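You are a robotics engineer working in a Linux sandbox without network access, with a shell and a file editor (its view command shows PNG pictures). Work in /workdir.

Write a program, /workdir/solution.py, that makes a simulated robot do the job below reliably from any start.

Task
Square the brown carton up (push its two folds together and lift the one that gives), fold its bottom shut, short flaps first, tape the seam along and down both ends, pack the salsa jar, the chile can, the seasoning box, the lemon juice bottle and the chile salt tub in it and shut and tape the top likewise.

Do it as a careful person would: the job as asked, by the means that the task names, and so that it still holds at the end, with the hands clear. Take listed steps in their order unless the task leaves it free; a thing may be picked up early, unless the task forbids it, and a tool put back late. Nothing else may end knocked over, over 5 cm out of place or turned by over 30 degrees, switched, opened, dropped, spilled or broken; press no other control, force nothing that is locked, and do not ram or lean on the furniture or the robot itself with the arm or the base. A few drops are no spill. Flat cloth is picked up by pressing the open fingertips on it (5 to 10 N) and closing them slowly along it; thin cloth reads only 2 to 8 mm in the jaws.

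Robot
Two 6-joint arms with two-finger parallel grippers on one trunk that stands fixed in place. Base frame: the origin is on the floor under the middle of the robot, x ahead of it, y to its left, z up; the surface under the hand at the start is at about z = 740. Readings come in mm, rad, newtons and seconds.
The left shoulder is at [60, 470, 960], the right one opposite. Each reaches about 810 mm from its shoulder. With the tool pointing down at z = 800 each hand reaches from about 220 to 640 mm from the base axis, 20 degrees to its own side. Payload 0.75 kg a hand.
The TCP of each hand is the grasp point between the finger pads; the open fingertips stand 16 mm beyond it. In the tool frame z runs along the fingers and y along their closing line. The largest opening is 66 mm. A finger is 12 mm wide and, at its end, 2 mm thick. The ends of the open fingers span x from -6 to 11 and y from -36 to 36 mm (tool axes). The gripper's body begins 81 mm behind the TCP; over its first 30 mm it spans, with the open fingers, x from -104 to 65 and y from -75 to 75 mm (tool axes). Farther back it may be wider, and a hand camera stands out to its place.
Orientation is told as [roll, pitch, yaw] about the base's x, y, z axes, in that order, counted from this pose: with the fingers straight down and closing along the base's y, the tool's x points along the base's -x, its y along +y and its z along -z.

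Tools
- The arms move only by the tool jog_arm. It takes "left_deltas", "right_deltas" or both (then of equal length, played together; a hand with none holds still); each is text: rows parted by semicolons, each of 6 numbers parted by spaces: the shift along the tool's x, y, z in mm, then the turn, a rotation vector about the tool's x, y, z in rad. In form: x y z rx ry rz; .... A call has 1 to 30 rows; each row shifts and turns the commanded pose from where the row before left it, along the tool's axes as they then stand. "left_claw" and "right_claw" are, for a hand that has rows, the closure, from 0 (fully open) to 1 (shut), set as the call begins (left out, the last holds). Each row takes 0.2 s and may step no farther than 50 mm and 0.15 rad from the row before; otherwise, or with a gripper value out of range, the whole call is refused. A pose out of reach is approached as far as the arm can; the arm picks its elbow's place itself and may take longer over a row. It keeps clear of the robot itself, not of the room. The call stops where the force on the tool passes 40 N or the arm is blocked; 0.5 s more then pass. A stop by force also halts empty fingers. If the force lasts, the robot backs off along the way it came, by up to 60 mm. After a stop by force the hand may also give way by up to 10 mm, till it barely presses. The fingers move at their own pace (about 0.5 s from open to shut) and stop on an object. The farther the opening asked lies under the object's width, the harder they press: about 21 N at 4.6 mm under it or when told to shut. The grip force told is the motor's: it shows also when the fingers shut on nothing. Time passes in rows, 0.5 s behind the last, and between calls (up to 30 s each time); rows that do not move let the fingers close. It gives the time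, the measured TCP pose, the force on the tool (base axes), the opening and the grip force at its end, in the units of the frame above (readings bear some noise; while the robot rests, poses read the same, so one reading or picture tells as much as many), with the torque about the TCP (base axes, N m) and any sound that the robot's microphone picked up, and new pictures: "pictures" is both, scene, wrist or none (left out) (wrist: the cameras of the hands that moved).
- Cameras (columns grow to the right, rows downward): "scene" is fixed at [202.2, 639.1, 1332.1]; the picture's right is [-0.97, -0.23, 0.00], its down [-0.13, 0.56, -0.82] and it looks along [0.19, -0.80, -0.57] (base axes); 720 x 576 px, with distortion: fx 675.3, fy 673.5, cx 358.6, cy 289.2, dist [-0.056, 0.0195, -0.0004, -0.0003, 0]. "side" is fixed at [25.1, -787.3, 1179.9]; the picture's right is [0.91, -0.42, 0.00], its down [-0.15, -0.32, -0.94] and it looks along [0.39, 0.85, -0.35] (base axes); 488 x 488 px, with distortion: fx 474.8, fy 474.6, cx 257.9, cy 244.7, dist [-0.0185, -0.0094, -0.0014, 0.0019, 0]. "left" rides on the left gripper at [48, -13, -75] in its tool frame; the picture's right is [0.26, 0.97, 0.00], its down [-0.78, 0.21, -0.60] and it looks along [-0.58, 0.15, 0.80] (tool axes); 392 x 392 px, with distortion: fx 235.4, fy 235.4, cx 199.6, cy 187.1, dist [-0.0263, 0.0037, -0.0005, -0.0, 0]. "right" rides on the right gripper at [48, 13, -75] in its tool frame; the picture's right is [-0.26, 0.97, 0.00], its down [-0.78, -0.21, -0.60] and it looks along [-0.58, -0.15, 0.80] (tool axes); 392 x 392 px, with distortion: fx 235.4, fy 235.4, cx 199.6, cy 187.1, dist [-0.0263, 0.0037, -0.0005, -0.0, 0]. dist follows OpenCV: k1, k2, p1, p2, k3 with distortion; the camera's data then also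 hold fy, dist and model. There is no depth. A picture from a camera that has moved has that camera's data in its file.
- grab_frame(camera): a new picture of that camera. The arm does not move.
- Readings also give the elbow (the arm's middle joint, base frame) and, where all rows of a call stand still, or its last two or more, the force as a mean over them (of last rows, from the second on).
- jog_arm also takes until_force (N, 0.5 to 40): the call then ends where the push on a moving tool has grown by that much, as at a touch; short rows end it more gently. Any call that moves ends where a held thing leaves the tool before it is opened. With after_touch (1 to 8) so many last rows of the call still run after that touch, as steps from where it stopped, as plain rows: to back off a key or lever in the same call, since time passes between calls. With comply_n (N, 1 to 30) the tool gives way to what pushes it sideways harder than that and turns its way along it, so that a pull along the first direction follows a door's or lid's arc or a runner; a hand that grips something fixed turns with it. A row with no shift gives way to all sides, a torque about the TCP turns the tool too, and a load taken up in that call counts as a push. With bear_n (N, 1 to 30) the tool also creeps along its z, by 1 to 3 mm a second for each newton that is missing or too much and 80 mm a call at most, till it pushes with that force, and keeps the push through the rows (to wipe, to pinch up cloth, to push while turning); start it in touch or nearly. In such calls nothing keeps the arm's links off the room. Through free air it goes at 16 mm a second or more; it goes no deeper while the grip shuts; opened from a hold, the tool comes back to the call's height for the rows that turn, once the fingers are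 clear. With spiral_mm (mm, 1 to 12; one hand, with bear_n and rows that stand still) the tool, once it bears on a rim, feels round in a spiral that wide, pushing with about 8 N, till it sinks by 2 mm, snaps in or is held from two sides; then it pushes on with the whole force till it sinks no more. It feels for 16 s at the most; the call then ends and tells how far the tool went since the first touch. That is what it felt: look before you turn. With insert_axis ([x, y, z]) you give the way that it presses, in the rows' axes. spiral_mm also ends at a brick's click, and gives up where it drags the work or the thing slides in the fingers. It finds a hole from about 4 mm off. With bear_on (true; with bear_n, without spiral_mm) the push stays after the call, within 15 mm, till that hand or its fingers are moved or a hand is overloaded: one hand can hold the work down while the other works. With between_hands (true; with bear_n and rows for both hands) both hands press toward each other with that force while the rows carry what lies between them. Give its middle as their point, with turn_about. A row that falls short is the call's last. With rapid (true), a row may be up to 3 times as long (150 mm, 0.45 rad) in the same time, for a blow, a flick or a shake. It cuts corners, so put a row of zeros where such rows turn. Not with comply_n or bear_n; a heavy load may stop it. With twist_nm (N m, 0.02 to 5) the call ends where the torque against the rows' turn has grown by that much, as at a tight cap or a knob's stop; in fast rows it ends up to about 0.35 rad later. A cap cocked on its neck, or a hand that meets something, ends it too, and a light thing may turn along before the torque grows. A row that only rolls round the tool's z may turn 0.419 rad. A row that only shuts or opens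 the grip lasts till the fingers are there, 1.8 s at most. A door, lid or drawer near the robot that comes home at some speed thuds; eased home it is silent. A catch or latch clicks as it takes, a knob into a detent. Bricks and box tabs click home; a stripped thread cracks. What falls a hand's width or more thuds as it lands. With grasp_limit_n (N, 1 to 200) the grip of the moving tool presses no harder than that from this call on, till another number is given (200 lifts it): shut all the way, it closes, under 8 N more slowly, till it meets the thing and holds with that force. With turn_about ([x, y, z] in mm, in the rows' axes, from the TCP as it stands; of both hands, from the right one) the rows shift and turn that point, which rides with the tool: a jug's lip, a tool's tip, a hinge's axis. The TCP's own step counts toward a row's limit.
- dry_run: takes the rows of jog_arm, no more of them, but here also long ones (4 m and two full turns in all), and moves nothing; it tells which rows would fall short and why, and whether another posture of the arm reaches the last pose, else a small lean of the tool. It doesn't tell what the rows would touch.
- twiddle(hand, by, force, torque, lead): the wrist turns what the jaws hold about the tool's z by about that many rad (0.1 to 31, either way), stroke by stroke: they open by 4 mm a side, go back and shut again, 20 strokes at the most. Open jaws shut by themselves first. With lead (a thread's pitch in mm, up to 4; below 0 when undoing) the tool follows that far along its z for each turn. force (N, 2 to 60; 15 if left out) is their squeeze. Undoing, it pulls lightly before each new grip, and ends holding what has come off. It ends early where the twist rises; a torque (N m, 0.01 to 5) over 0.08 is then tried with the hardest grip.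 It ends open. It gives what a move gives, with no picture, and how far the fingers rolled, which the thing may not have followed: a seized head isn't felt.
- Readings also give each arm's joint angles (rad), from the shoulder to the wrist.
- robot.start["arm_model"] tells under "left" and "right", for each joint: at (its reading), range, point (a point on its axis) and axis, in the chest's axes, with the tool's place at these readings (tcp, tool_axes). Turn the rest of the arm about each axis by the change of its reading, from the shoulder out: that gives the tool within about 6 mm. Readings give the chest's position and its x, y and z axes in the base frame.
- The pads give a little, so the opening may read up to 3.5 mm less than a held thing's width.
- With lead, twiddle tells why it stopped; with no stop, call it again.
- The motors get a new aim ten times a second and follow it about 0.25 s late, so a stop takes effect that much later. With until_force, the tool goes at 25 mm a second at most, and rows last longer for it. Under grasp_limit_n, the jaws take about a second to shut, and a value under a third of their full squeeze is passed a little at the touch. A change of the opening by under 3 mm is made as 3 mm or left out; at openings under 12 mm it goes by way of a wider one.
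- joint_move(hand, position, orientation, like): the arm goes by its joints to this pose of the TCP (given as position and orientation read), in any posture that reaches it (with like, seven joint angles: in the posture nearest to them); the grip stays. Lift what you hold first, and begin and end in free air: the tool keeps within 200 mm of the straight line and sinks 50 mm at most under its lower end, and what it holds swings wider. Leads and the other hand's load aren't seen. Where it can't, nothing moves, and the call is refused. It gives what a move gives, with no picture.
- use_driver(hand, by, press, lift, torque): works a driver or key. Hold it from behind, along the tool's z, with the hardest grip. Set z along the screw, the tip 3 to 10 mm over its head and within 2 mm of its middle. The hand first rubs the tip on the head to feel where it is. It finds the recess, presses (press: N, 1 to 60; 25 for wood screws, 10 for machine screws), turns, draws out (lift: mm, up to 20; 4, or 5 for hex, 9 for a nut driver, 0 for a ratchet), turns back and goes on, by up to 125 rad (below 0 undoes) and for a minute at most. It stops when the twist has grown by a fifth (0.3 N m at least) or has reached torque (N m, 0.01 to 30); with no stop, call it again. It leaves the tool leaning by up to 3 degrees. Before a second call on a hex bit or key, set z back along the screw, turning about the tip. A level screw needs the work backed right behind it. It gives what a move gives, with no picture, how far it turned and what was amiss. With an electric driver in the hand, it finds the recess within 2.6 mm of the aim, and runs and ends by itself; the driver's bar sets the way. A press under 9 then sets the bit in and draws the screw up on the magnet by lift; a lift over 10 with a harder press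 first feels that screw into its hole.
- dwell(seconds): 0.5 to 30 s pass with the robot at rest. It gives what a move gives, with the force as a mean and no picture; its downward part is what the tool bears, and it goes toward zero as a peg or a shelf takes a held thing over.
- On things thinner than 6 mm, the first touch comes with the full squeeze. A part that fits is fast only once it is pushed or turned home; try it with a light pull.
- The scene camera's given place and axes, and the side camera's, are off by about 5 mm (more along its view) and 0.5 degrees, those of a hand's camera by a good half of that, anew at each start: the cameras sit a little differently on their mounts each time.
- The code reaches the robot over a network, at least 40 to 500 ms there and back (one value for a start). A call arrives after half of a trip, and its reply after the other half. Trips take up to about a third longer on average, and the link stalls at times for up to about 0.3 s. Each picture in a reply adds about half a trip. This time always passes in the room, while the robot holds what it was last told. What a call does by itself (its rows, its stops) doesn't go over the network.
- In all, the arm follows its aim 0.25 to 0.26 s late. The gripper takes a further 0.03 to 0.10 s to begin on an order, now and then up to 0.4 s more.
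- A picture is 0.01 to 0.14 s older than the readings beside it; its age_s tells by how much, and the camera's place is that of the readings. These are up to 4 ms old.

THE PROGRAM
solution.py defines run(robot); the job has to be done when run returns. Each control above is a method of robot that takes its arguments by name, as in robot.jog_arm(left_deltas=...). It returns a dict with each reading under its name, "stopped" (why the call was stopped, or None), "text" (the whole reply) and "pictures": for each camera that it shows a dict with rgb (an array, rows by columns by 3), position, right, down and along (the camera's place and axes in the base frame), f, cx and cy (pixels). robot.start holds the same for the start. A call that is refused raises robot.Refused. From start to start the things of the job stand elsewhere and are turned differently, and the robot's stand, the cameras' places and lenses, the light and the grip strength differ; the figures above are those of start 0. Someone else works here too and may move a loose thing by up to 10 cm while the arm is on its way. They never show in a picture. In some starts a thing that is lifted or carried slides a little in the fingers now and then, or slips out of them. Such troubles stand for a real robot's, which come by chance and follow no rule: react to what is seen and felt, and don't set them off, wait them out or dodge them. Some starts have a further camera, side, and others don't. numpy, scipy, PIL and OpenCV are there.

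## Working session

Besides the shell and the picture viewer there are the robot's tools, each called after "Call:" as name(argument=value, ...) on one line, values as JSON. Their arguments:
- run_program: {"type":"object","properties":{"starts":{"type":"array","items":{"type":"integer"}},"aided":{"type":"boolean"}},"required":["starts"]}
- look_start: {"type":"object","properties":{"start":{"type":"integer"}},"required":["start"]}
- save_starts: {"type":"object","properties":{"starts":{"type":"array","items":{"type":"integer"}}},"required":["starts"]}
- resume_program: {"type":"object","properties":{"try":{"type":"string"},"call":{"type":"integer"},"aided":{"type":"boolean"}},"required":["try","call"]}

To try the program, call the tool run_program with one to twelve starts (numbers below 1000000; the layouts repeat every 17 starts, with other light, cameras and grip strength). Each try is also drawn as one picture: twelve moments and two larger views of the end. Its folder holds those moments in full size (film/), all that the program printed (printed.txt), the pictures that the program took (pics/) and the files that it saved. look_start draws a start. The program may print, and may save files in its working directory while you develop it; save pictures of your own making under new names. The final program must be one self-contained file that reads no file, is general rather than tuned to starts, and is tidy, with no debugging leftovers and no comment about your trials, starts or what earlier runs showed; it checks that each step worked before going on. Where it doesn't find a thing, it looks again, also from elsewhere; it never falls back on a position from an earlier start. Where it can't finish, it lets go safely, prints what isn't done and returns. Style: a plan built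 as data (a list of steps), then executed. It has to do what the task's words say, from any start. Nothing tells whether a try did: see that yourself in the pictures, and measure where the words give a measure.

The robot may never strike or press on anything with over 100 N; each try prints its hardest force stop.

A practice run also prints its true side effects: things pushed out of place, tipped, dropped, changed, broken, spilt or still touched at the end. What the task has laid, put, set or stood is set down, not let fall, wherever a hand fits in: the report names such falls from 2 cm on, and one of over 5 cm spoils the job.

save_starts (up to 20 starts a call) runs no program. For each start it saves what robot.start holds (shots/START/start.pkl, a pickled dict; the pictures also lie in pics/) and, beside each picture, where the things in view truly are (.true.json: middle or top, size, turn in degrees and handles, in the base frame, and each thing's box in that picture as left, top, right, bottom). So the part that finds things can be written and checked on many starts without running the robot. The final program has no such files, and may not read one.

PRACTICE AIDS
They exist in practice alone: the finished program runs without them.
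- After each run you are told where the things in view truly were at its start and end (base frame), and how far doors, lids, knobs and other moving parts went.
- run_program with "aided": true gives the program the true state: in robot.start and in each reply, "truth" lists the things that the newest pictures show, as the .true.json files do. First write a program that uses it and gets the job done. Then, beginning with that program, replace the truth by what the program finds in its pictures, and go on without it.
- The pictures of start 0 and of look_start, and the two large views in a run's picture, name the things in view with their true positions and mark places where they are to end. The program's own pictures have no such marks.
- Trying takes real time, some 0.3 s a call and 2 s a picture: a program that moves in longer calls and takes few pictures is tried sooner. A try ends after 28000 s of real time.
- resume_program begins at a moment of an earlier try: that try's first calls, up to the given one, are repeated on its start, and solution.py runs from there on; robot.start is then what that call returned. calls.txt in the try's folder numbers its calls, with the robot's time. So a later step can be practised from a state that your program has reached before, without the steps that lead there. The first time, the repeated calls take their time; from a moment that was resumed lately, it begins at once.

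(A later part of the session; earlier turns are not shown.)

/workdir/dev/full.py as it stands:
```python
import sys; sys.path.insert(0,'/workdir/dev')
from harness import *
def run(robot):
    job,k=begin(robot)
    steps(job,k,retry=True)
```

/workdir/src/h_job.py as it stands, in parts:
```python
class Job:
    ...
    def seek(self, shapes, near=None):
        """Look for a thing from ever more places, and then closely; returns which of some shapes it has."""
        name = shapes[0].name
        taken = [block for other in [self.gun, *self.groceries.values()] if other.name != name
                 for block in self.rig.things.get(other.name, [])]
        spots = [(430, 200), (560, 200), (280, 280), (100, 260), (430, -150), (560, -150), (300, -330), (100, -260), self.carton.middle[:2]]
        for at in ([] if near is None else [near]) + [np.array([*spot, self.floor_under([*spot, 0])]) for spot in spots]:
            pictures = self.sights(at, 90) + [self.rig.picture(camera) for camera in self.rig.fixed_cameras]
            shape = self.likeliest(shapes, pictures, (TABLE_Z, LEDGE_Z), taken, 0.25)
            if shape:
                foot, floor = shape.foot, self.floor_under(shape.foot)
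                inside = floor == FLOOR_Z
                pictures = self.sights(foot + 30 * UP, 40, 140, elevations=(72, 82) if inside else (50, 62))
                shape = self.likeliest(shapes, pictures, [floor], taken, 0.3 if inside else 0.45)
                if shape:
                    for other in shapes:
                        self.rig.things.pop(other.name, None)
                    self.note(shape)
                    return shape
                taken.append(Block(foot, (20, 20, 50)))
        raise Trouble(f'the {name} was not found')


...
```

Call:
run_program(starts=[2,16], aided=true)

```text
start 2: the program ran to its end; ended at 110 s after 77 calls; force stops 0; side effects: none; picture: runs/115_start2/film.png
truly, at the start (base frame, mm): brown carton middle [353.0, 27.0, 742.0], turned -124.0 degrees; salsa jar middle [289.0, 231.0, 778.0], turned -88.0 degrees; brown carton inside top [314.0, 53.0, 813.0], turned -124.0 degrees; chile can middle [496.0, 304.0, 770.0], turned 64.0 degrees; seasoning box middle [411.0, 231.0, 779.0], turned 68.0 degrees; lemon juice bottle middle [545.0, -6.0, 782.0], turned -122.0 degrees; chile salt tub middle [498.0, -131.0, 781.0], turned -167.0 degrees; brown carton back top flap middle [348.0, -139.0, 751.0], turned to 0.0 degrees (shut 90.0, open 0.0); brown carton back wall middle [274.0, -89.0, 751.0], turned to 178.0 degrees (shut 90.0, open 0.0); brown carton front top flap middle [426.0, -23.0, 742.0], turned to 0.0 degrees (shut 90.0, open 0.0); brown carton right top flap middle [325.0, -166.0, 744.0], turned to -0.0 degrees (shut 90.0, open 0.0); brown carton left top flap middle [443.0, 8.0, 748.0], turned to 0.0 degrees (shut 90.0, open 0.0); brown carton left wall middle [372.0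, 56.0, 748.0], turned to 2.0 degrees (shut 90.0, open 0.0); brown carton back bottom flap middle [201.0, -40.0, 751.0], turned to 0.0 degrees (shut 90.0, open 0.0); brown carton front bottom flap middle [279.0, 76.0, 742.0], turned to 0.0 degrees (shut 90.0, open 0.0); brown carton left bottom flap middle [302.0, 103.0, 748.0], turned to 0.0 degrees (shut 90.0, open 0.0)
truly, at the end (base frame, mm): brown carton middle [353.0, 27.0, 742.0], turned -124.0 degrees; salsa jar middle [289.0, 231.0, 778.0], turned -89.0 degrees; brown carton inside top [314.0, 53.0, 813.0], turned -124.0 degrees; chile can middle [496.0, 304.0, 770.0], turned 64.0 degrees; seasoning box middle [379.0, 305.0, 778.0], turned 78.0 degrees; lemon juice bottle middle [545.0, -6.0, 782.0], turned -122.0 degrees; chile salt tub middle [498.0, -131.0, 781.0], turned -167.0 degrees; white pit collar middle [441.0, 530.0, 749.0], turned -90.0 degrees; red tape gun middle [356.0, -283.0, 769.0], turned 5.0 degrees; bamboo stake middle [592.0, 470.0, 852.0], turned -90.0 degrees; yellow pit collar middle [391.0, 615.0, 749.0], turned -90.0 degrees; sprouted avocado pit middle [591.0, 505.0, 807.0], turned -90.0 degrees; brown carton right top flap middle [325.0, -166.0, 744.0], turned to -0.0 degrees (shut 90.0, open 0.0); bare avocado pit middle [591.0, 565.0, 809.0], turned -90.0 degrees; teal pit collar middle [486.0, 615.0, 749.0], turned -90.0 degrees; tall press post middle [230.0, -581.0, 790.0], turned -90.0 degrees
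truly, parts that move: brown carton back top flap turns from 90 (shut) to 0 (open) degrees: 0 at the start, 0 to 0 on the way, 0 at the end; brown carton back wall turns from 90 (shut) to 0 (open) degrees: 178 at the start, 178 to 178 on the way, 178 at the end; brown carton front top flap turns from 90 (shut) to 0 (open) degrees: 0 at the start, 0 to 0 on the way, 0 at the end; brown carton right top flap turns from 90 (shut) to 0 (open) degrees: -0 at the start, -0 to -0 on the way, -0 at the end; brown carton left top flap turns from 90 (shut) to 0 (open) degrees: 0 at the start, 0 to 0 on the way, 0 at the end; brown carton left wall turns from 90 (shut) to 0 (open) degrees: 2 at the start, 2 to 2 on the way, 2 at the end; brown carton back bottom flap turns from 90 (shut) to 0 (open) degrees: 0 at the start, 0 to 0 on the way, 0 at the end; brown carton front bottom flap turns from 90 (shut) to 0 (open) degrees: 0 at the start, 0 to 0 on the way, 0 at the end
== 0 (42s) 42.0 t=42 C 353,27,742 y-124 t0 a=2
   b 348,26,742 y-124 a=2 
== 1 (0s) 42.0 t=42 C 353,27,742 y-124 t0 a=2
gun 354,-282,740 6.0 0.7588902236512204
toppled t=66 seasoning box true 365,249,757 y 77.0 tilt 90 belief 408,230,740
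   fit ['0.28/7780', '0.06/14113'] ('fallen seasoning box', '360,248,740', np.float64(-14.0))
   fit ['0.63/7706', '0.72/9355'] ('fallen seasoning box', '361,248,740', np.float64(-13.0))
     l 354,203,805 / 367,265,819 F1,-1,4 g66 t=79 seasoning box true 365,249,757 y 77.0 tilt 90 belief 361,248,740
     l 354,213,764 / 368,276,778 F6,-8,-3 g66 t=83 seasoning box true 366,252,757 y 77.0 tilt 90 belief 361,248,740
     l 353,215,758 / 366,278,772 F1,-4,10 g66 t=84 seasoning box true 366,253,757 y 77.0 tilt 90 belief 361,248,740
     l 371,287,818 / 377,315,768 F-11,1,17 g58 t=95 seasoning box true 376,292,781 y 77.0 tilt 90 belief 361,248,740
     l 371,286,818 / 378,318,761 F-6,-0,2 g66 t=97 seasoning box true 376,295,781 y 78.0 tilt 90 belief 361,248,740
     l 380,336,847 / 387,368,790 F-2,-1,-8 g66 t=99 seasoning box true 379,305,778 y 78.0 tilt 90 belief 361,248,740
   fit ['-0.08/10601', '-0.24/16309'] ('seasoning box', '374,304,740', np.float64(-12.0))
   fit ['0.50/8066', '0.33/8912'] ('seasoning box', '375,305,740', np.float64(-13.0))
after t=110 seasoning box true 379,305,778 y 78.0 tilt 90 belief 375,305,740

start 16: the program ran to its end; ended at 105 s after 77 calls; force stops 0; side effects: none; picture: runs/115_start16/film.png
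truly, at the start (base frame, mm): brown carton middle [348.0, -35.0, 742.0], turned -109.0 degrees; salsa jar middle [342.0, 240.0, 778.0], turned 89.0 degrees; brown carton inside top [303.0, -19.0, 813.0], turned -109.0 degrees; chile can middle [301.0, 152.0, 770.0], turned 11.0 degrees; seasoning box middle [465.0, 170.0, 779.0], turned 12.0 degrees; lemon juice bottle middle [534.0, -74.0, 782.0], turned -9.0 degrees; chile salt tub middle [495.0, -201.0, 781.0], turned 15.0 degrees; brown carton left bottom flap middle [279.0, 27.0, 748.0], turned to 0.0 degrees (shut 90.0, open 0.0); brown carton left wall middle [359.0, -2.0, 748.0], turned to 2.0 degrees (shut 90.0, open 0.0); brown carton front bottom flap middle [264.0, -5.0, 742.0], turned to 0.0 degrees (shut 90.0, open 0.0); brown carton back bottom flap middle [218.0, -137.0, 751.0], turned to 0.0 degrees (shut 90.0, open 0.0); brown carton back wall middle [301.0, -167.0, 751.0], turned to 178.0 degrees (shut 90.0, open 0.0); brown carton right bottom flap middle [210.0, -172.0, 744.0], turned to -0.0 degrees (shut 90.0, open 0.0); brown carton left top flap middle [439.0, -30.0, 748.0], turned to 0.0 degrees (shut 90.0, open 0.0); brown carton right wall middle [290.0, -200.0, 744.0], turned to 2.0 degrees (shut 90.0, open 0.0); brown carton back top flap middle [385.0, -196.0, 751.0], turned to 0.0 degrees (shut 90.0, open 0.0)
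truly, at the end (base frame, mm): brown carton middle [348.0, -35.0, 742.0], turned -109.0 degrees; salsa jar middle [342.0, 240.0, 778.0], turned 89.0 degrees; brown carton inside top [303.0, -19.0, 813.0], turned -109.0 degrees; chile can middle [301.0, 152.0, 770.0], turned 11.0 degrees; seasoning box middle [444.0, 288.0, 779.0], turned 12.0 degrees; lemon juice bottle middle [534.0, -74.0, 782.0], turned -9.0 degrees; chile salt tub middle [495.0, -201.0, 781.0], turned 15.0 degrees; bamboo stake middle [592.0, 370.0, 852.0], turned -90.0 degrees; white pit collar middle [441.0, 430.0, 749.0], turned -90.0 degrees; yellow pit collar middle [391.0, 515.0, 749.0], turned -90.0 degrees; sprouted avocado pit middle [591.0, 405.0, 807.0], turned -90.0 degrees; bare avocado pit middle [591.0, 465.0, 809.0], turned -90.0 degrees; teal pit collar middle [486.0, 515.0, 749.0], turned -90.0 degrees; leafy avocado pit middle [591.0, 523.0, 828.0], turned -90.0 degrees; red tape gun middle [356.0, -383.0, 769.0], turned 5.0 degrees; pit holder middle [591.0, 455.0, 766.0], turned -90.0 degrees
truly, parts that move: brown carton left bottom flap turns from 90 (shut) to 0 (open) degrees: 0 at the start, 0 to 0 on the way, 0 at the end; brown carton left wall turns from 90 (shut) to 0 (open) degrees: 2 at the start, 2 to 2 on the way, 2 at the end; brown carton front bottom flap turns from 90 (shut) to 0 (open) degrees: 0 at the start, 0 to 0 on the way, 0 at the end; brown carton back bottom flap turns from 90 (shut) to 0 (open) degrees: 0 at the start, 0 to 0 on the way, 0 at the end; brown carton back wall turns from 90 (shut) to 0 (open) degrees: 178 at the start, 178 to 178 on the way, 178 at the end; brown carton right bottom flap turns from 90 (shut) to 0 (open) degrees: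 -0 at the start, -0 to -0 on the way, -0 at the end; brown carton left top flap turns from 90 (shut) to 0 (open) degrees: 0 at the start, 0 to 0 on the way, 0 at the end; brown carton right wall turns from 90 (shut) to 0 (open) degrees: 2 at the start, 2 to 2 on the way, 2 at the end
== 0 (40s) 39.6 t=40 C 348,-35,742 y-109 t0 a=2
   b 347,-37,742 y-110 a=2 
== 1 (0s) 39.6 t=40 C 348,-35,742 y-109 t0 a=2
gun 354,-383,740 6.0 0.8267174272489498
toppled t=63 seasoning box true 453,226,757 y 12.0 tilt 90 belief 466,167,740
   fit ['0.10/7714', '0.10/9888'] ('fallen seasoning box', '456,223,740', np.float64(13.0))
   fit ['0.59/7186', '0.74/9105'] ('fallen seasoning box', '455,223,740', np.float64(12.0))
     l 460,179,797 / 448,243,812 F13,-9,-5 g66 t=76 seasoning box true 453,226,757 y 12.0 tilt 90 belief 455,223,740
     l 461,191,764 / 449,254,778 F12,-8,-5 g66 t=79 seasoning box true 452,233,757 y 11.0 tilt 90 belief 455,223,740
     l 460,194,758 / 447,257,772 F-0,-2,8 g66 t=80 seasoning box true 452,234,757 y 11.0 tilt 90 belief 455,223,740
     l 448,268,820 / 443,294,772 F-2,3,14 g55 t=91 seasoning box true 447,274,782 y 11.0 tilt 156 belief 455,223,740
     l 448,266,820 / 441,298,764 F-6,0,2 g66 t=92 seasoning box true 446,278,782 y 12.0 tilt 163 belief 455,223,740
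     l 437,313,853 / 431,345,796 F7,1,-9 g66 t=95 seasoning box true 444,288,779 y 12.0 tilt 180 belief 455,223,740
   fit ['0.04/13739', '0.12/13172'] ('seasoning box', '447,287,740', np.float64(12.0))
   fit ['0.74/8015', '0.55/8914'] ('seasoning box', '448,286,740', np.float64(12.0))
after t=104 seasoning box true 444,288,779 y 12.0 tilt 180 belief 448,286,740
```

```bash
cd /workdir && sed -i 's/0.3 if inside else 0.45/0.3 if inside else 0.4/' src/h_job.py && sed -i 's/for attempt in range(3):\n        try/X/' src/z_plan.py
sed -n 44,170p src/j_square.py; cat src/k_fold.py src/o_shut.py
```

```text
def hold_lower_flap(job):
    """Press the left fingertips on the narrow strip by which the lower far flap sticks out under the upper one."""
    rig, arm = job.rig, job.arms['left']
    middle, along, far = front_wall(job.carton)
    frame = turn(rad(-25) * far) @ leaning(-far, 29, -along)
    edge = -2.0 * np.sign(frame[:, 1] @ far)

    def probe(out):
        """Where the fingertips come down, as a distance from the wall's middle and a height."""
        point = middle + 12 * along + out * far
        rig.go({'left': tip_at(point + 22 * UP, frame, edge)}, step=10)
        rig.go({'left': tip_at(point + 5 * UP, frame, edge)}, step=5, push={'left': -5.0 * UP})
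        return (arm.tip(edge) - middle) @ far, arm.tip(edge)[2]

    rig.travel({'left': tip_at(middle + 12 * along + 106 * far + 45 * UP, frame, edge)}, claw={'left': 0})
    (inside, top), outside, aim = probe(110), 135.0, 121.5
    astray = np.clip(inside - 110, -3, 3)
    for attempt in range(9):
        out, height = probe(aim - astray)
        astray += 0.7 * (out - aim)
        if 4 < top - height < 10:
            rig.go({'left': arm.pose}, step=2, push={'left': -15.0 * UP})
            return
        inside, outside = (max(inside, out), outside) if top - height <= 4 else (inside, min(outside, out))
        aim = np.clip((inside + outside) / 2, min(outside - 3, 121.5), max(inside + 3, 121.5))
    raise Trouble('the lower flap could not be held')


def lifting(crease, along, angle, radius, height=4.0):
    """The right hand's lower finger at the right wall's outer fold, as the wall stands at an angle."""
    point = crease + height * UP + radius * mix(along, UP, angle)
    return {'right': tip_at(point, leaning(-along, 25 + max(angle - 100, 0) / 2, -cross(UP, along)), -34)}


def start_fold(job):
    """Hold the flat carton down and lift its right fold until it keeps a gap."""
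    rig = job.rig
    for attempt in range(4):
        middle, along, far = front_wall(job.carton)
        crease = middle + 105 * along + 35 * far
        rig.travel(lifting(crease, along, 0, 154, 40), claw={'right': 66})
        hold_lower_flap(job)
        rig.go(lifting(crease, along, 0, 154, 6), step=15)
        rig.settle('right')
        rig.go(lifting(crease, along, 0, 148, 2), lifting(crease, along, 0, 133, 2), step=5)
        fold = (job.arms['right'].tip(-34) - crease) @ along
        rig.go(*[lifting(crease, along, angle, fold - 9 - angle / 4) for angle in (2, 8, 16, 26, 36, 44)], step=6)
        rig.go(lifting(crease, along, 30, 136), lifting(crease, along, 12, 140), lifting(crease, along, 12, 170), step=10)
        rig.shift({'left': 30 * far + 50 * UP, 'right': 60 * UP})
        job.believe(job.carton.set({'walls': 12.0}))
        job.observe({'walls': (2, 32)})
        if job.carton.angles['walls'] > 7.5:
            return
    raise Trouble('the carton could not be started')


def pushing(crease, along, angle):
    """The right hand's shut fingers against the right wall, just under its outer fold, as it stands at an angle."""
    point = crease + SHORT * mix(along, UP, angle) - 6 * along - (9 + angle / 10) * UP
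    return {'right': tip_at(point, leaning(-along, 22, -cross(UP, along)))}


def between_folds(job, contact, gap):
    """Set the left fingertips down as a stop for the left fold, and bring the right hand to the right fold.

    Returns where the right wall's lower crease lies once the carton has slid to the stop.
    """
    rig, (middle, along, _) = job.rig, front_wall(job.carton)
    stop = tip_at(middle - 120 * along + 5 * UP, leaning(along, 42, -along))
    ready = raised(contact(middle + 105 * along)['right'], 34 * along)
    rig.travel({'left': raised(stop, 45.0), 'right': raised(ready, 8 * along + 30 * UP)}, claw={'left': 66, 'right': gap})
    rig.go({'left': stop, 'right': ready}, step=12, push={'left': -6.0 * UP})
    crease = middle + ((job.arms['left'].tip() - middle) @ along + 215) * along
    rig.go(contact(crease), step=6)
    return crease


def opened(carton, crease, angle):
    """The lying carton with its right wall's lower crease at a place and its walls at an angle."""
    middle, along, _ = front_wall(carton)
    return carton.set({'walls': angle}).changed(dict(zip('xy', crease - middle - 105 * along)))


def push_folds(job):
    """Push the two folds together, the right one rising, until the walls are square; they spring half way back."""
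    rig = job.rig
    for attempt in range(3):
        along, begin = front_wall(job.carton)[1], max(job.carton.angles['walls'], 10.0)
        crease = between_folds(job, lambda crease: pushing(crease, along, begin), 0)
        rig.go(*[pushing(crease, along, angle) for angle in [*np.arange(begin + 8, 88, 10), 93]], step=10)
        rig.go(*[pushing(crease + 6 * along, along, angle) for angle in (80, 65, 50)], pushing(crease + 50 * along, along, 50), step=14)
        rig.shift({'left': 50 * UP - 20 * along})
        job.believe(opened(job.carton, crease, 46.0))
        job.observe({'walls': (4, 70)})
        if job.carton.angles['walls'] > 36:
            return
    raise Trouble('the carton does not open')


def square_up(job):
    """Bend the walls well past square, so that they stay square."""
    rig = job.rig
    for attempt in range(3):
        along, begin = front_wall(job.carton)[1], job.carton.angles['walls']
        crease = between_folds(job, lambda crease: lifting(crease, along, begin, 125), 66)
        rig.go(*[lifting(crease, along, angle, 123) for angle in np.arange(begin + 8, 95, 10)], lifting(crease, along, 100, 122), step=10)
        down = {'right': -10.0 * UP}
        rig.go(lifting(crease, along, 108, 119), step=5, push={'left': -6.0 * UP, **down})
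        stop = job.arms['left'].target
        rig.go({'left': raised(stop, 30 * UP - 60 * along)}, {'left': raised(stop, 170 * UP - 130 * along)})
        rig.go(lifting(crease, along, 120, 112), lifting(crease, along, 136, 107), step=10, push=down)
        rig.go(lifting(crease, along, 120, 114), lifting(crease, along, 90, 122), step=12)
        rig.shift({'right': 70 * along + 20 * UP}, step=20)
        job.believe(opened(job.carton, crease, 79.0))
        job.observe({'walls': (40, 100)})
        if job.carton.angles['walls'] > 70:
            return
    raise Trouble('the carton does not stay square')
BENCH = np.array([312.0, 0.0, 0.0])


def standing(carton):
    """The middle of a standing carton, and the ways along its seam to the right and across it to the far side."""
    along = unit(level(carton.frame[:, 0]))
    along = along * -np.sign(along[1])
    return carton.middle, along, cross(UP, along)


def right_end(carton):
    """Which way along its own x a standing carton's right end lies."""
    return -np.sign(carton.frame[1, 0])


def upper_flap(carton, toward):
    """The name of the flap at the upper end of the wall that faces some way."""
    wall = WALLS[int(np.argmax(carton.plates()[1][:4, :, 2] @ toward))]
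    return f"{wall} {'top' if carton.frame[2, 1] > 0 else 'bottom'}"


def upper_flaps(carton, way):
    return [upper_flap(carton, side * way) for side in (-1, 1)]


def stand_up(job):
    """Take the lying carton by its upper bottom flap and stand it on its top flaps."""
    rig, arm = job.rig, job.arms['right']
    for attempt in range(3):
        _, along, far = front_wall(job.carton)
        pinch, walls = job.carton.plates()[0][2] - 93 * far, job.carton.angles['walls']
        goal = Carton(np.array([305.0, -40.0, TABLE_Z + 123.5]), axes(AHEAD, x=heading(-90)), job.carton.angles)
        end = goal.plates()[0][2] + 93 * UP

        def frame(pitch, along):
            far = cross(UP, along)
            return axes(mix(mix(far, -UP, pitch), -along, 25), y=-mix(UP, far, pitch))

        first, last = frame(25, along), frame(90, heading(-90))
        lifted, top = pinch + 90 * far + 90 * UP, level(end) + 1025 * UP
        rig.travel({'left': rest_pose('left'), 'right': backed(tip_at(pinch, first), 62)}, claw={'right': 66}, within=3)
        rig.go({'right': tip_at(pinch, first)}, step=15)
        rig.claw({'right': 0}, rows=2)
        if arm.gap > 1.0:
            rig.go({'right': tip_at(lifted, first)}, {'right': tip_at(level(lifted + top) / 2 + 1025 * UP, frame(55, heading(-90)))},
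                   {'right': tip_at(top, last)}, {'right': tip_at(end + 14 * UP, last)}, step=16, swing=0.08)
            rig.go({'right': tip_at(end - 2 * UP, last)}, step=5)
            job.believe(goal)
        rig.claw({'right': 50})
        rig.go({'right': backed(arm.target, 65)}, step=20)
        job.observe({'walls': (walls - 15, walls + 15)})
        if job.carton.frame[2, 1] < -0.9:
            return
    raise Trouble('the carton could not be stood up')


def straddling(carton, corner, style, off, rise=0.0):
    """Open fingertips on either side of an upright corner of the carton, so far off it."""
    lean, camera = style
    along, back = (unit(level(carton.frame[:, k])) for k in (0, 2))
    sides = corner[:, None] * [along, mix(along, back, carton.angles['walls'])]
    out, depth = unit(sides[0] + sides[1]), 27 * norm(sides[0] + sides[1]) / norm(sides[0] - sides[1])
    point = carton.middle + [LONG / 2, SHORT / 2] @ sides + (off + 8 - depth) * out + (24 + rise) * UP
    return tip_at(point, axes(mix(-UP, -out, lean), x=camera * out))


def cage(job, swing, walls, corners):
    """Cage the standing carton by two opposite corners and lead it to the bench, turning it and bending its walls."""
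    rig, carton = job.rig, job.carton
    stages = [Carton(carton.middle + share * level(BENCH - carton.middle), about(2, rad(swing * share)) @ carton.frame,
                     {**carton.angles, 'walls': angle}) for share, angle in zip(np.linspace(0, 1, len(walls)), walls)]
    first, last = stages[0], stages[-1]
    shut = min(carton.angles[flap] for flap in long_flaps(carton).values()) > 70

    def way(corner, style):
        return ([straddling(first, corner, style, 45, 45), straddling(first, corner, style, 14)]
                + [straddling(stage, corner, style, -4) for stage in stages]
                + [straddling(last, corner, style, 14), straddling(last, corner, style, 45, 45)])

    def best_way(hand, corner):
        ways = [way(corner, style) for style in itertools.product((28, 40) if shut else (50, 60), (-1, 1))]
        rooms = [min(rig.workable(hand, poses, 54, ['carton']) or -100, 25) - rig.effort(hand, poses[0]) / 2
                 if rig.posture(hand, poses[0]) is not None else -100 for poses in ways]
        return max(rooms), ways[int(np.argmax(rooms))]

    choices = [(-100, None)]
    for corner in np.array(corners):
        leftward = np.mean([straddling(stage, corner, (0, 1), 0)[0][1] - stage.middle[1] for stage in stages])
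        if leftward > 40:
            (left, lefts), (right, rights) = best_way('left', corner), best_way('right', -corner)
            choices.append((min(left, right) + leftward / 20, [dict(zip(HANDS, poses)) for poses in zip(lefts, rights)]))
    room, stations = max(choices, key=lambda choice: choice[0])
    require(room > -10, 'the corners of the carton are out of reach')
    rig.travel(stations[0], claw=dict.fromkeys(HANDS, 54))
    rig.go(stations[1], step=14)
    rig.go(stations[2], *stations[2:-2], step=9)
    rig.go(*stations[-2:], step=16)
    job.believe(last)


def slide(job, swing):
    cage(job, swing, [job.carton.angles['walls']] * 7, list(itertools.product((-1, 1), repeat=2)))
    job.observe()


def true_up(job):
    """Squeeze the sharp corners of the standing carton together until it rests square."""
    for peak in (118, 126, 132, None):
        begin = job.carton.angles['walls']
        if begin > 84:
            return
        require(peak, 'the standing carton does not stay square')
        swing = wrap(-85 - bearing(job.carton.frame[:, 0]), 180)
        if abs(swing) > 20:
            slide(job, swing)
            swing = wrap(-85 - bearing(job.carton.frame[:, 0]), 180)
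        cage(job, swing, [begin, begin + 10, 100, 112, peak, peak, peak, 112, 100, 86], [(1, 1), (-1, -1)])
        job.observe({'walls': (60, 104)})


def centre(job, end=None):
    """Bring the standing carton to the bench with its seam across, and with a given end or the nearest at the right."""
    end = end or right_end(job.carton)
    for attempt in range(6):
        swing = wrap(-90 - bearing(end * job.carton.frame[:, 0]))
        if np.abs((BENCH - job.carton.middle)[:2] / [22, 50]).max() < 1 and abs(swing) < 8:
            return
        slide(job, swing if abs(swing) < 110 else swing % 360 / 2 if abs(swing) > 150 else swing / 2)
    raise Trouble('the carton could not be slid into place')


def turn_round(job):
    """Turn the standing carton until the end that has no tape yet is at the right."""
    centre(job, -job.taped_end)


def tucking(carton, inward, height, lean, gap=66.0):
    """Both hands' inner fingertips, so far inside the short walls and so high over the short flaps' hinges."""
    middle, along, far = standing(carton)
    station = {}
    for hand, side in SIDE.items():
        frame = leaning(-side * along, lean, -far)
        point = middle + side * (105 - inward) * along + (49 + height) * UP
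        station[hand] = tip_at(point, frame, np.sign(frame[:, 1] @ along) * -side * (gap / 2 + 1))
    return station


def fold_short_flaps(job):
    """Push the short flaps into the empty carton and crease them against their walls, so that they stay shut."""
    rig = job.rig
    for attempt in range(3):
        true_up(job)
        centre(job)
        carton = job.carton
        flaps = upper_flaps(carton, standing(carton)[1])
        way = [(-25, 60, 35), (5, 56, 35), (25, 50, 32), (42, 33, 28), (48, 5, 25), (46, -15, 25), (42, -30, 25)]
        rig.travel(tucking(carton, -25, 105, 35), claw=dict.fromkeys(HANDS, 66), within=4)
        rig.go(*[tucking(carton, *point) for point in way], step=10)
        for gap in (54, 42, 29):
            rig.go(tucking(carton, 42 - 0.9 * (66 - gap), -30 - 0.2 * (66 - gap), 25, gap), step=6, claw=dict.fromkeys(HANDS, gap))
        rig.go(tucking(carton, 42, -30, 25), step=8, claw=dict.fromkeys(HANDS, 66))
        rig.go(tucking(carton, 46, 5, 25), tucking(carton, 46, 100, 25), step=14)
        job.believe(carton.set({'walls': 89.0, **dict.fromkeys(flaps, 90.0)}))
        job.observe({'walls': (66, 100), **dict.fromkeys(flaps, (0, 120))})
        if min(job.carton.angles[flap] for flap in flaps) > 78:
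            return
    raise Trouble('the short flaps do not stay down')


def on_long_flap(carton, hand, angle, radius, off=0.0):
    """A point on the long flap that a hand works on (the right one has the far flap), and the way along that flap."""
    middle, _, far = standing(carton)
    out = SIDE[hand] * far
    away = mix(UP, -out, angle)
    return middle + 53 * UP + 71.5 * out + radius * away + off * mix(out, UP, angle), away


def pinching(carton, hand, lean, angle, back=0.0):
    """A hand's grip on the corner of its long flap."""
    (point, away), side = on_long_flap(carton, hand, angle, 54), SIDE[hand] * standing(carton)[1]
    return backed(tip_at(point + 74 * side, axes(mix(-away, -side, lean), x=SIDE[hand] * away)), back)


def pinch_lean(job, hand, begin):
    """A lean of the grip on a long flap that keeps the wrist well bent while the flap is rolled."""
    for room, lean in itertools.product((0.25, 0.08), (55, 48, 62, 41, 69, 75)):
        way = [pinching(job.carton, hand, lean, *at) for at in ((begin, 65), (begin, 0), (27, 0), (54, 0), (27, 0), (27, 70))]
        if job.rig.workable(hand, way, room=room):
            return lean
    raise Trouble('the long flaps are out of reach')


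def long_flaps(carton):
    return dict(zip(HANDS, upper_flaps(carton, standing(carton)[2])))


def start_long_flaps(job):
    """Roll the long flaps inward by their corners, so that they keep a slant."""
    rig = job.rig
    for attempt in range(3):
        centre(job)
        carton, flaps = job.carton, long_flaps(job.carton)
        begin = {hand: min(carton.angles[flaps[hand]], 35) for hand in HANDS}
        leans = {hand: pinch_lean(job, hand, begin[hand]) for hand in HANDS}

        def grips(angle, share=1.0, back=0.0):
            return {hand: pinching(carton, hand, leans[hand], begin[hand] + (angle - begin[hand]) * share, back) for hand in HANDS}

        rig.travel(grips(0, 0, 65), claw=dict.fromkeys(HANDS, 50), within=3)
        rig.go(grips(0, 0), step=16)
        rig.claw(dict.fromkeys(HANDS, 0), rows=2)
        rig.go(grips(54, 0.35), grips(54, 0.7), grips(54), grips(54), grips(30), step=8, swing=0.08)
        rig.claw(dict.fromkeys(HANDS, 30))
        rig.go(grips(27, 1, 70), step=16)
        job.believe(carton.set(dict.fromkeys(flaps.values(), 25.0)))
        job.observe(dict.fromkeys(flaps.values(), (-12, 60)))
        if min(job.carton.angles[flap] for flap in flaps.values()) > 16:
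            return
    raise Trouble('the long flaps could not be started')


def creasing(carton, hand, angle, off=7.0):
    """A hand's shut fingertips on the outside of its long flap."""
    _, along, far = standing(carton)
    point = on_long_flap(carton, hand, angle, 55, off)[0] + 8 * SIDE[hand] * along
    return tip_at(point, leaning(-SIDE[hand] * along, 41, -far))


def fold_long_flaps(job):
    """Press both long flaps down, so that they stay half shut; if the near one stands upright, the far one goes first."""
    rig = job.rig
    for attempt in range(3):
        centre(job)
        carton, flaps, far = job.carton, long_flaps(job.carton), standing(job.carton)[2]
        begin = {hand: carton.angles[flaps[hand]] for hand in HANDS}
        rig.travel({hand: raised(creasing(carton, hand, begin[hand], 20), 40.0) for hand in HANDS}, claw=dict.fromkeys(HANDS, 0), within=2.5)
        rig.go(*[{hand: creasing(carton, hand, begin[hand], off) for hand in HANDS} for off in (20, 7)], step=12)
        lead = 0 if begin['left'] > 15 else 80
        for angle in (-10, 20, 42, 60, 76, 91)[0 if lead else 2:]:
            angles = {'left': max(angle, begin['left']), 'right': np.clip(angle + lead, begin['right'], 91)}
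            rig.go({hand: creasing(carton, hand, angles[hand]) for hand in HANDS}, step=5,
                   push={hand: -9.0 * (angles[hand] > 15) * mix(SIDE[hand] * far, UP, angles[hand]) for hand in HANDS})
        rig.shift({hand: 75 * UP + 35 * SIDE[hand] * far for hand in HANDS}, step=14)
        job.believe(carton.set(dict.fromkeys(flaps.values(), 50.0)))
        job.observe(dict.fromkeys(flaps.values(), (0, 85)))
        if min(job.carton.angles[flap] for flap in flaps.values()) > 40:
            return
    raise Trouble('the long flaps do not stay folded')


def holding(carton, at, height, across=0.0):
    """The left hand's open fingertips on either side of the seam."""
    middle, along, far = standing(carton)
    return tip_at(middle + at * along + across * far + (56 + height) * UP, leaning(along, 35, along))


def hold_shut(job):
    """Press both long flaps down with the left hand, which stays there."""
    rig, carton = job.rig, job.carton
    rig.travel({'left': holding(carton, -72, 75)}, claw={'left': 66}, within=2.5)
    rig.go({'left': holding(carton, -72, 30)}, step=12)
    rig.go({'left': holding(carton, -72, 4)}, step=6, push={'left': -16.0 * UP})
    shorts = {flap: max(carton.angles[flap], 91.0) for flap in upper_flaps(carton, standing(carton)[1])}
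    job.believe(carton.set({**shorts, **dict.fromkeys(long_flaps(carton).values(), 90.0)}))
def fold_short_top_flaps(job):
    """Fold the spread short flaps in, down to the groceries; they spring half way back."""
    rig = job.rig
    for attempt in range(3):
        centre(job)
        carton = job.carton
        flaps = upper_flaps(carton, standing(carton)[1])
        way = [(-78, 28), (-45, 34), (-15, 53), (25, 50), (42, 33), (50, 8), (50, -3), (50, -3), (50, 8), (40, 100)]
        rig.travel(tucking(carton, -85, 75, 32, 0), claw=dict.fromkeys(HANDS, 0), within=4)
        rig.go(*[tucking(carton, *point, 32, 0) for point in way], step=11)
        job.believe(carton.set(dict.fromkeys(flaps, 38.0)))
        job.observe(dict.fromkeys(flaps, (-50, 90)))
        if min(job.carton.angles[flap] for flap in flaps) > 22:
            return
    raise Trouble('the short top flaps do not stay folded')


def forking(carton, inward, height, across, roll, gap=66.0):
    """Both hands astride the far long flap: the inner fingertips so far inside the short walls, over their hinges and
    inside the far wall, the outer ones rolled up by so many degrees."""
    middle, along, far = standing(carton)
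    station = {}
    for hand, side in SIDE.items():
        flat = leaning(-side * along, 55, UP)
        frame = axes(flat[:, 2], x=mix(flat[:, 0], -far, roll))
        point = middle + side * (105 - inward) * along + (49 + height) * UP + (70 - across) * far
        station[hand] = tip_at(point, frame, -(gap / 2 + 1) * np.sign(frame[:, 1] @ far))
    return station


def fork_far_flap(job):
    """Hold each short flap down with one finger while the other finger folds the far long flap over it."""
    rig = job.rig
    for attempt in range(3):
        centre(job)
        carton, flaps = job.carton, long_flaps(job.carton)
        shorts = upper_flaps(carton, standing(carton)[1])
        rig.travel(forking(carton, 5, 82, 51, 8), claw=dict.fromkeys(HANDS, 66), within=2.5)
        rig.go(forking(carton, 20, 42, 51, 8), forking(carton, 30, 22, 51, 8), step=12)
        for roll, gap in ((12, 66), (38, 66), (58, 66), (63, 55), (66, 45), (67, 35), (67, 35), (64, 55), (55, 66)):
            rig.go(forking(carton, 34, 1, 52, roll, gap), step=7, claw=dict.fromkeys(HANDS, gap), push=dict.fromkeys(HANDS, -7.0 * UP))
        rig.go(forking(carton, 32, 16, 54, 50), forking(carton, 24, 40, 68, 40), forking(carton, 10, 95, 70, 30), step=12)
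        job.believe(carton.set({**dict.fromkeys(shorts, 82.0), flaps['right']: 30.0}))
        job.observe({**dict.fromkeys(shorts, (30, 92)), **dict.fromkeys(flaps.values(), (-12, 70))})
        if job.carton.angles[flaps['right']] > 20:
            return
    raise Trouble('the far top flap could not be folded over the short ones')
```

```bash
cd /workdir && sed -i 's/    for attempt in range(3):/    for attempt in range(4):/' src/z_plan.py && cp dev/full.py solution.py && python3 -c "
import sys; sys.path.insert(0,'dev'); import harness"
```

```text
(no output)
```

Call:
run_program(starts=[6,8], aided=true)

```text
start 6: the program ran to its end; ended at 1167 s after 637 calls; force stops 0; side effects: none; picture: runs/116_start6/film.png
truly, at the start (base frame, mm): brown carton middle [315.0, 25.0, 742.0], turned -90.0 degrees; salsa jar middle [312.0, 266.0, 778.0], turned 62.0 degrees; brown carton inside top [268.0, 25.0, 813.0], turned -90.0 degrees; chile can middle [320.0, 184.0, 770.0], turned -88.0 degrees; seasoning box middle [506.0, 81.0, 779.0], turned -143.0 degrees; lemon juice bottle middle [441.0, 161.0, 782.0], turned 164.0 degrees; chile salt tub middle [530.0, -193.0, 781.0], turned 100.0 degrees; brown carton back wall middle [315.0, -115.0, 751.0], turned to 178.0 degrees (shut 90.0, open 0.0); brown carton back top flap middle [404.0, -115.0, 751.0], turned to 0.0 degrees (shut 90.0, open 0.0); brown carton right wall middle [315.0, -150.0, 744.0], turned to 2.0 degrees (shut 90.0, open 0.0); brown carton right top flap middle [400.0, -150.0, 744.0], turned to -0.0 degrees (shut 90.0, open 0.0); brown carton back bottom flap middle [226.0, -115.0, 751.0], turned to 0.0 degrees (shut 90.0, open 0.0); brown carton right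 bottom flap middle [230.0, -150.0, 744.0], turned to -0.0 degrees (shut 90.0, open 0.0); brown carton front top flap middle [404.0, 25.0, 742.0], turned to 0.0 degrees (shut 90.0, open 0.0); brown carton left wall middle [315.0, 60.0, 748.0], turned to 2.0 degrees (shut 90.0, open 0.0); brown carton left top flap middle [400.0, 60.0, 748.0], turned to 0.0 degrees (shut 90.0, open 0.0)
truly, at the end (base frame, mm): brown carton middle [386.0, -1.0, 795.0], turned -93.0 degrees; chile can middle [278.0, 47.0, 777.0], turned 79.0 degrees; seasoning box middle [338.0, -1.0, 782.0], turned -2.0 degrees; lemon juice bottle middle [352.0, -60.0, 789.0], turned 150.0 degrees; brown carton left top flap middle [319.0, 71.0, 844.0], turned to 90.0 degrees (shut 90.0, open 0.0); brown carton back top flap middle [278.0, 0.0, 848.0], turned to 90.3 degrees (shut 90.0, open 0.0); brown carton front top flap middle [351.0, 1.0, 848.0], turned to 90.3 degrees (shut 90.0, open 0.0); brown carton right top flap middle [310.0, -71.0, 844.0], turned to 90.0 degrees (shut 90.0, open 0.0); brown carton right wall middle [309.0, -107.0, 795.0], turned to 87.9 degrees (shut 90.0, open 0.0); brown carton left wall middle [320.0, 107.0, 795.0], turned to 87.9 degrees (shut 90.0, open 0.0); red tape gun middle [357.0, -329.0, 769.0], turned 5.0 degrees; brown carton back wall middle [243.0, 1.0, 795.0], turned to 92.1 degrees (shut 90.0, open 0.0); press lever middle [399.0, -563.0, 751.0], turned -90.0 degrees; tall press post middle [230.0, -631.0, 790.0], turned -90.0 degrees
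truly, parts that move: brown carton back wall turns from 90 (shut) to 0 (open) degrees: 178 at the start, 45 to 178 on the way, 92.1 at the end; brown carton back top flap turns from 90 (shut) to 0 (open) degrees: 0 at the start, -1.8 to 90.3 on the way, 90.3 at the end; brown carton right wall turns from 90 (shut) to 0 (open) degrees: 2 at the start, 2 to 135 on the way, 87.9 at the end; brown carton right top flap turns from 90 (shut) to 0 (open) degrees: -0 at the start, -50.8 to 97.8 on the way, 90 at the end; brown carton back bottom flap turns from 90 (shut) to 0 (open) degrees: 0 at the start, -15.2 to 90.3 on the way, 90.1 at the end; brown carton right bottom flap turns from 90 (shut) to 0 (open) degrees: -0 at the start, -0 to 161.2 on the way, 89.8 at the end; brown carton front top flap turns from 90 (shut) to 0 (open) degrees: 0 at the start, -0.2 to 90.3 on the way, 90.3 at the end; brown carton left wall turns from 90 (shut) to 0 (open) degrees: 2 at the start, 2 to 135 on the way, 87.9 at the end
3.1 t=303 C 239,-3,864 y-85 t90 a=88 LB=87 RB=86
   b 237,-4,864 y-85 a=88 LB=85 RB=85
== 9 (21s) 324.2 t=324 C 240,-3,864 y-86 t90 a=89 BB=22 FB=22 LB=86 RB=86
   b 237,-4,864 y-87 a=88 BB=22 FB=21 LB=85 RB=85
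== 10 (19s) 343.2 t=343 C 230,1,864 y-90 t90 a=88 BB=45 FB=46 LB=88 RB=88
   b 227,0,864 y-90 a=88 BB=45 FB=45 LB=85 RB=85
== 11 (96s) 439.7 t=440 C 233,25,864 y-84 t90 a=88 BB=90 FB=90 LB=90 RB=90
   b 230,24,864 y-85 a=88 BB=90 FB=90 LB=91 RB=91
== 12 (34s) 473.2 t=473 C 385,-3,864 y91 t90 a=88 BB=90 FB=90 LB=90 RB=90
   b 384,-2,864 y90 a=88 BB=90 FB=90 LB=91 RB=91
== 13 (98s) 571.5 t=572 C 388,-4,864 y91 t90 a=88 BB=90 FB=90 LB=90 RB=90
   b 384,-6,864 y91 a=88 BB=90 FB=90 LB=91 RB=91
== 14 (27s) 598.8 t=599 C 237,2,795 y87 t90 a=88
   b 236,1,797 y87 a=88 
== 15 (14s) 612.8 t=613 C 237,1,795 y87 t90 a=88 LT=-50 RT=-51
   b 236,-0,797 y86 a=88 LT=-47 RT=-49
== 16 (36s) 649.0 t=649 C 237,1,795 y87 t90 a=88 LT=-50 RT=-51 jar 349,43,785
== 17 (33s) 682.4 t=682 C 237,1,795 y87 t90 a=88 LT=-50 RT=-51 jar 349,43,785 can 345,-49,777
== 18 (36s) 718.5 t=718 C 237,1,795 y87 t90 a=88 LT=-50 RT=-51 jar 349,43,785 can 345,-49,777 box 285,0,783
== 19 (119s) 837.6 t=838 C 237,1,795 y87 t90 a=88 LT=-50 RT=-51 jar 349,43,785 can 345,-49,777 box 285,0,783 bottle 272,60,789
== 20 (39s) 876.8 t=877 C 237,1,795 y87 t90 a=88 LT=-50 RT=-51 jar 349,43,785 can 345,-49,777 box 285,0,783 bottle 272,60,789 tub 266,-55,788
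== 21 (16s) 893.0 t=893 C 237,1,795 y86 t90 a=88 LT=36 RT=37 jar 349,43,785 can 345,-49,777 box 285,0,783 bottle 272,59,789 tub 266,-56,788
   b 233,1,797 y86 a=88 LT=35 RT=38
== 22 (27s) 920.1 t=920 C 234,1,795 y86 t90 a=88 BT=28 LT=80 RT=87 jar 346,42,785 can 342,-49,777 box 282,-1,783 bottle 269,59,789 tub 263,-56,788
   b 233,0,797 y86 a=88 BT=28 LT=79 RT=85
== 23 (22s) 941.9 t=942 C 236,4,795 y85 t90 a=88 BT=51 FT=45 LT=88 RT=88 jar 350,42,785 can 343,-49,777 box 284,1,783 bottle 273,61,789
   b 233,3,797 y84 a=88 BT=50 FT=45 LT=79 RT=85
== 24 (93s) 1034.5 t=1034 C 236,4,795 y85 t90 a=88 BT=90 FT=90 LT=90 RT=90 can 343,-49,777 box 284,1,782 bottle 273,62,789
   b 233,2,797 y84 a=88 BT=90 FT=90 LT=91 RT=91
== 25 (38s) 1072.7 t=1073 C 386,0,795 y-93 t90 a=88 BT=90 FT=90 LT=90 RT=90 can 277,48,777 box 338,0,782 bottle 351,-59,789
   b 384,-3,797 y-93 a=88 BT=90 FT=90 LT=91 RT=91
== 26 (93s) 1165.6 t=1166 C 386,-1,795 y-93 t90 a=88 BT=90 FT=90 LT=90 RT=90 can 278,47,777 box 338,-1,782 bottle 352,-60,789
   b 383,-6,797 y-94 a=88 BT=90 FT=90 LT=91 RT=91

start 8: the program ran to its end; ended at 1083 s after 567 calls; force stops 5, the hardest at 43 N; side effects: none; picture: runs/116_start8/film.png
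truly, at the start (base frame, mm): brown carton middle [331.0, -124.0, 742.0], turned -75.0 degrees; salsa jar middle [337.0, 125.0, 778.0], turned 111.0 degrees; brown carton inside top [286.0, -136.0, 813.0], turned -75.0 degrees; chile can middle [503.0, 139.0, 770.0], turned -70.0 degrees; seasoning box middle [467.0, 63.0, 779.0], turned 13.0 degrees; lemon juice bottle middle [550.0, -254.0, 782.0], turned -1.0 degrees; chile salt tub middle [576.0, -130.0, 781.0], turned 99.0 degrees; brown carton left wall middle [322.0, -90.0, 748.0], turned to 2.0 degrees (shut 90.0, open 0.0); brown carton left bottom flap middle [240.0, -112.0, 748.0], turned to 0.0 degrees (shut 90.0, open 0.0); brown carton front bottom flap middle [246.0, -147.0, 742.0], turned to 0.0 degrees (shut 90.0, open 0.0); brown carton back wall middle [368.0, -259.0, 751.0], turned to 178.0 degrees (shut 90.0, open 0.0); brown carton back bottom flap middle [282.0, -282.0, 751.0], turned to 0.0 degrees (shut 90.0, open 0.0); brown carton left top flap middle [404.0, -68.0, 748.0], turned to 0.0 degrees (shut 90.0, open 0.0); brown carton right wall middle [377.0, -293.0, 744.0], turned to 2.0 degrees (shut 90.0, open 0.0); brown carton right bottom flap middle [295.0, -315.0, 744.0], turned to -0.0 degrees (shut 90.0, open 0.0); brown carton front top flap middle [417.0, -101.0, 742.0], turned to 0.0 degrees (shut 90.0, open 0.0)
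truly, at the end (base frame, mm): brown carton middle [229.0, -2.0, 795.0], turned 87.0 degrees; salsa jar middle [332.0, -51.0, 785.0], turned 119.0 degrees; seasoning box middle [276.0, -2.0, 783.0], turned -3.0 degrees; lemon juice bottle middle [258.0, -57.0, 789.0], turned 127.0 degrees; chile salt tub middle [265.0, 57.0, 788.0], turned -113.0 degrees; brown carton left top flap middle [295.0, -75.0, 851.0], turned to 78.4 degrees (shut 90.0, open 0.0); brown carton right top flap middle [306.0, 68.0, 845.0], turned to 88.0 degrees (shut 90.0, open 0.0); brown carton left wall middle [295.0, -110.0, 795.0], turned to 87.3 degrees (shut 90.0, open 0.0); red tape gun middle [405.0, -432.0, 769.0], turned 6.0 degrees; brown carton right wall middle [307.0, 103.0, 795.0], turned to 87.3 degrees (shut 90.0, open 0.0); brown carton front top flap middle [230.0, -2.0, 884.0], turned to 0.9 degrees (shut 90.0, open 0.0); yellow pit collar middle [441.0, 465.0, 749.0], turned -90.0 degrees; brown carton back top flap middle [357.0, -3.0, 880.0], turned to 26.9 degrees (shut 90.0, open 0.0); white pit collar middle [491.0, 380.0, 749.0], turned -90.0 degrees; brown carton left bottom flap middle [295.0, -74.0, 745.0], turned to 89.7 degrees (shut 90.0, open 0.0); brown carton back wall middle [373.0, -4.0, 795.0], turned to 92.7 degrees (shut 90.0, open 0.0)
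truly, parts that move: brown carton left wall turns from 90 (shut) to 0 (open) degrees: 2 at the start, 2 to 135 on the way, 87.3 at the end; brown carton left bottom flap turns from 90 (shut) to 0 (open) degrees: 0 at the start, 0 to 160.8 on the way, 89.7 at the end; brown carton front bottom flap turns from 90 (shut) to 0 (open) degrees: 0 at the start, 0 to 90.3 on the way, 90 at the end; brown carton back wall turns from 90 (shut) to 0 (open) degrees: 178 at the start, 45 to 178 on the way, 92.7 at the end; brown carton back bottom flap turns from 90 (shut) to 0 (open) degrees: 0 at the start, -15 to 90.3 on the way, 90 at the end; brown carton left top flap turns from 90 (shut) to 0 (open) degrees: 0 at the start, -51.3 to 97.8 on the way, 78.4 at the end; brown carton right wall turns from 90 (shut) to 0 (open) degrees: 2 at the start, 2 to 135 on the way, 87.3 at the end; brown carton right bottom flap turns from 90 (shut) to 0 (open) degrees: -0 at the start, -0 to 159.5 on the way, 89.7 at the end
42,777 box 278,0,783 bottle 261,-55,789 tub 266,59,788
   b 236,4,797 y87 a=89 BT=26 LT=78 RT=86
Trouble in the step "fold the long top flaps": the arm was stopped: stopped in row 3 (left hand): the force on the tool passed its limit at 40 N (the readings are from after the stop); the commanded pose is now the measured one
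  STOP 996.2 stopped in row 3 (left hand): the force on the tool passed its limit at 40 N (the readings are from after the stop); the commanded pose is now the mea
  !! k_fold:241, in fold_long_flaps / f_rig:177, in go / f_rig:141, in play / 
  !! t=996 C 232,-1,795 y87 t90 a=88 BT=35 LT=82 RT=88 jar 335,-49,785 can 343,41,777 box 279,-1,783 bottle 261,-56,789 tub 267,59,788
   b 235,1,797 y87 a=89 BT=28 LT=78 RT=86
Trouble in the step "fold the long top flaps": the arm was stopped: stopped in row 3 (left hand): the force on the tool passed its limit at 40 N (the readings are from after the stop); the commanded pose is now the measured one
  STOP 1032.8 stopped in row 3 (left hand): the force on the tool passed its limit at 40 N (the readings are from after the stop); the commanded pose is now the mea
  !! k_fold:241, in fold_long_flaps / f_rig:177, in go / f_rig:141, in play / 
  !! t=1033 C 230,-2,795 y87 t90 a=88 BT=36 LT=82 RT=88 jar 333,-50,785 can 342,40,777 box 277,-1,783 bottle 259,-56,789 tub 266,58,788
   b 236,-0,797 y87 a=89 BT=28 LT=78 RT=86
Trouble in the step "fold the long top flaps": the arm was stopped: stopped in row 3 (left hand): the force on the tool passed its limit at 40 N (the readings are from after the stop); the commanded pose is now the measured one
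  STOP 1069.2 stopped in row 5 (left hand): the force on the tool passed its limit at 40 N (the readings are from after the stop); the commanded pose is now the mea
  !! k_fold:241, in fold_long_flaps / f_rig:177, in go / f_rig:141, in play / 
  !! t=1069 C 229,-2,795 y87 t90 a=87 BT=33 LT=81 RT=88 jar 332,-51,785 can 341,39,777 box 276,-2,783 bottle 258,-57,789 tub 265,57,788
   b 234,-0,797 y87 a=89 BT=28 LT=78 RT=86
Trouble in the step "fold the long top flaps": the arm was stopped: stopped in row 5 (left hand): the force on the tool passed its limit at 40 N (the readings are from after the stop); the commanded pose is now the measured one
FAILED 23 fold the long top flaps
 AssertionError
 t=1082 C 229,-2,795 y87 t90 a=87 BT=27 LT=78 RT=88 jar 332,-51,785 can 341,39,777 box 276,-2,783 bottle 258,-57,789 tub 265,57,788
   b 234,-0,797 y87 a=89 BT=28 LT=78 RT=86
```

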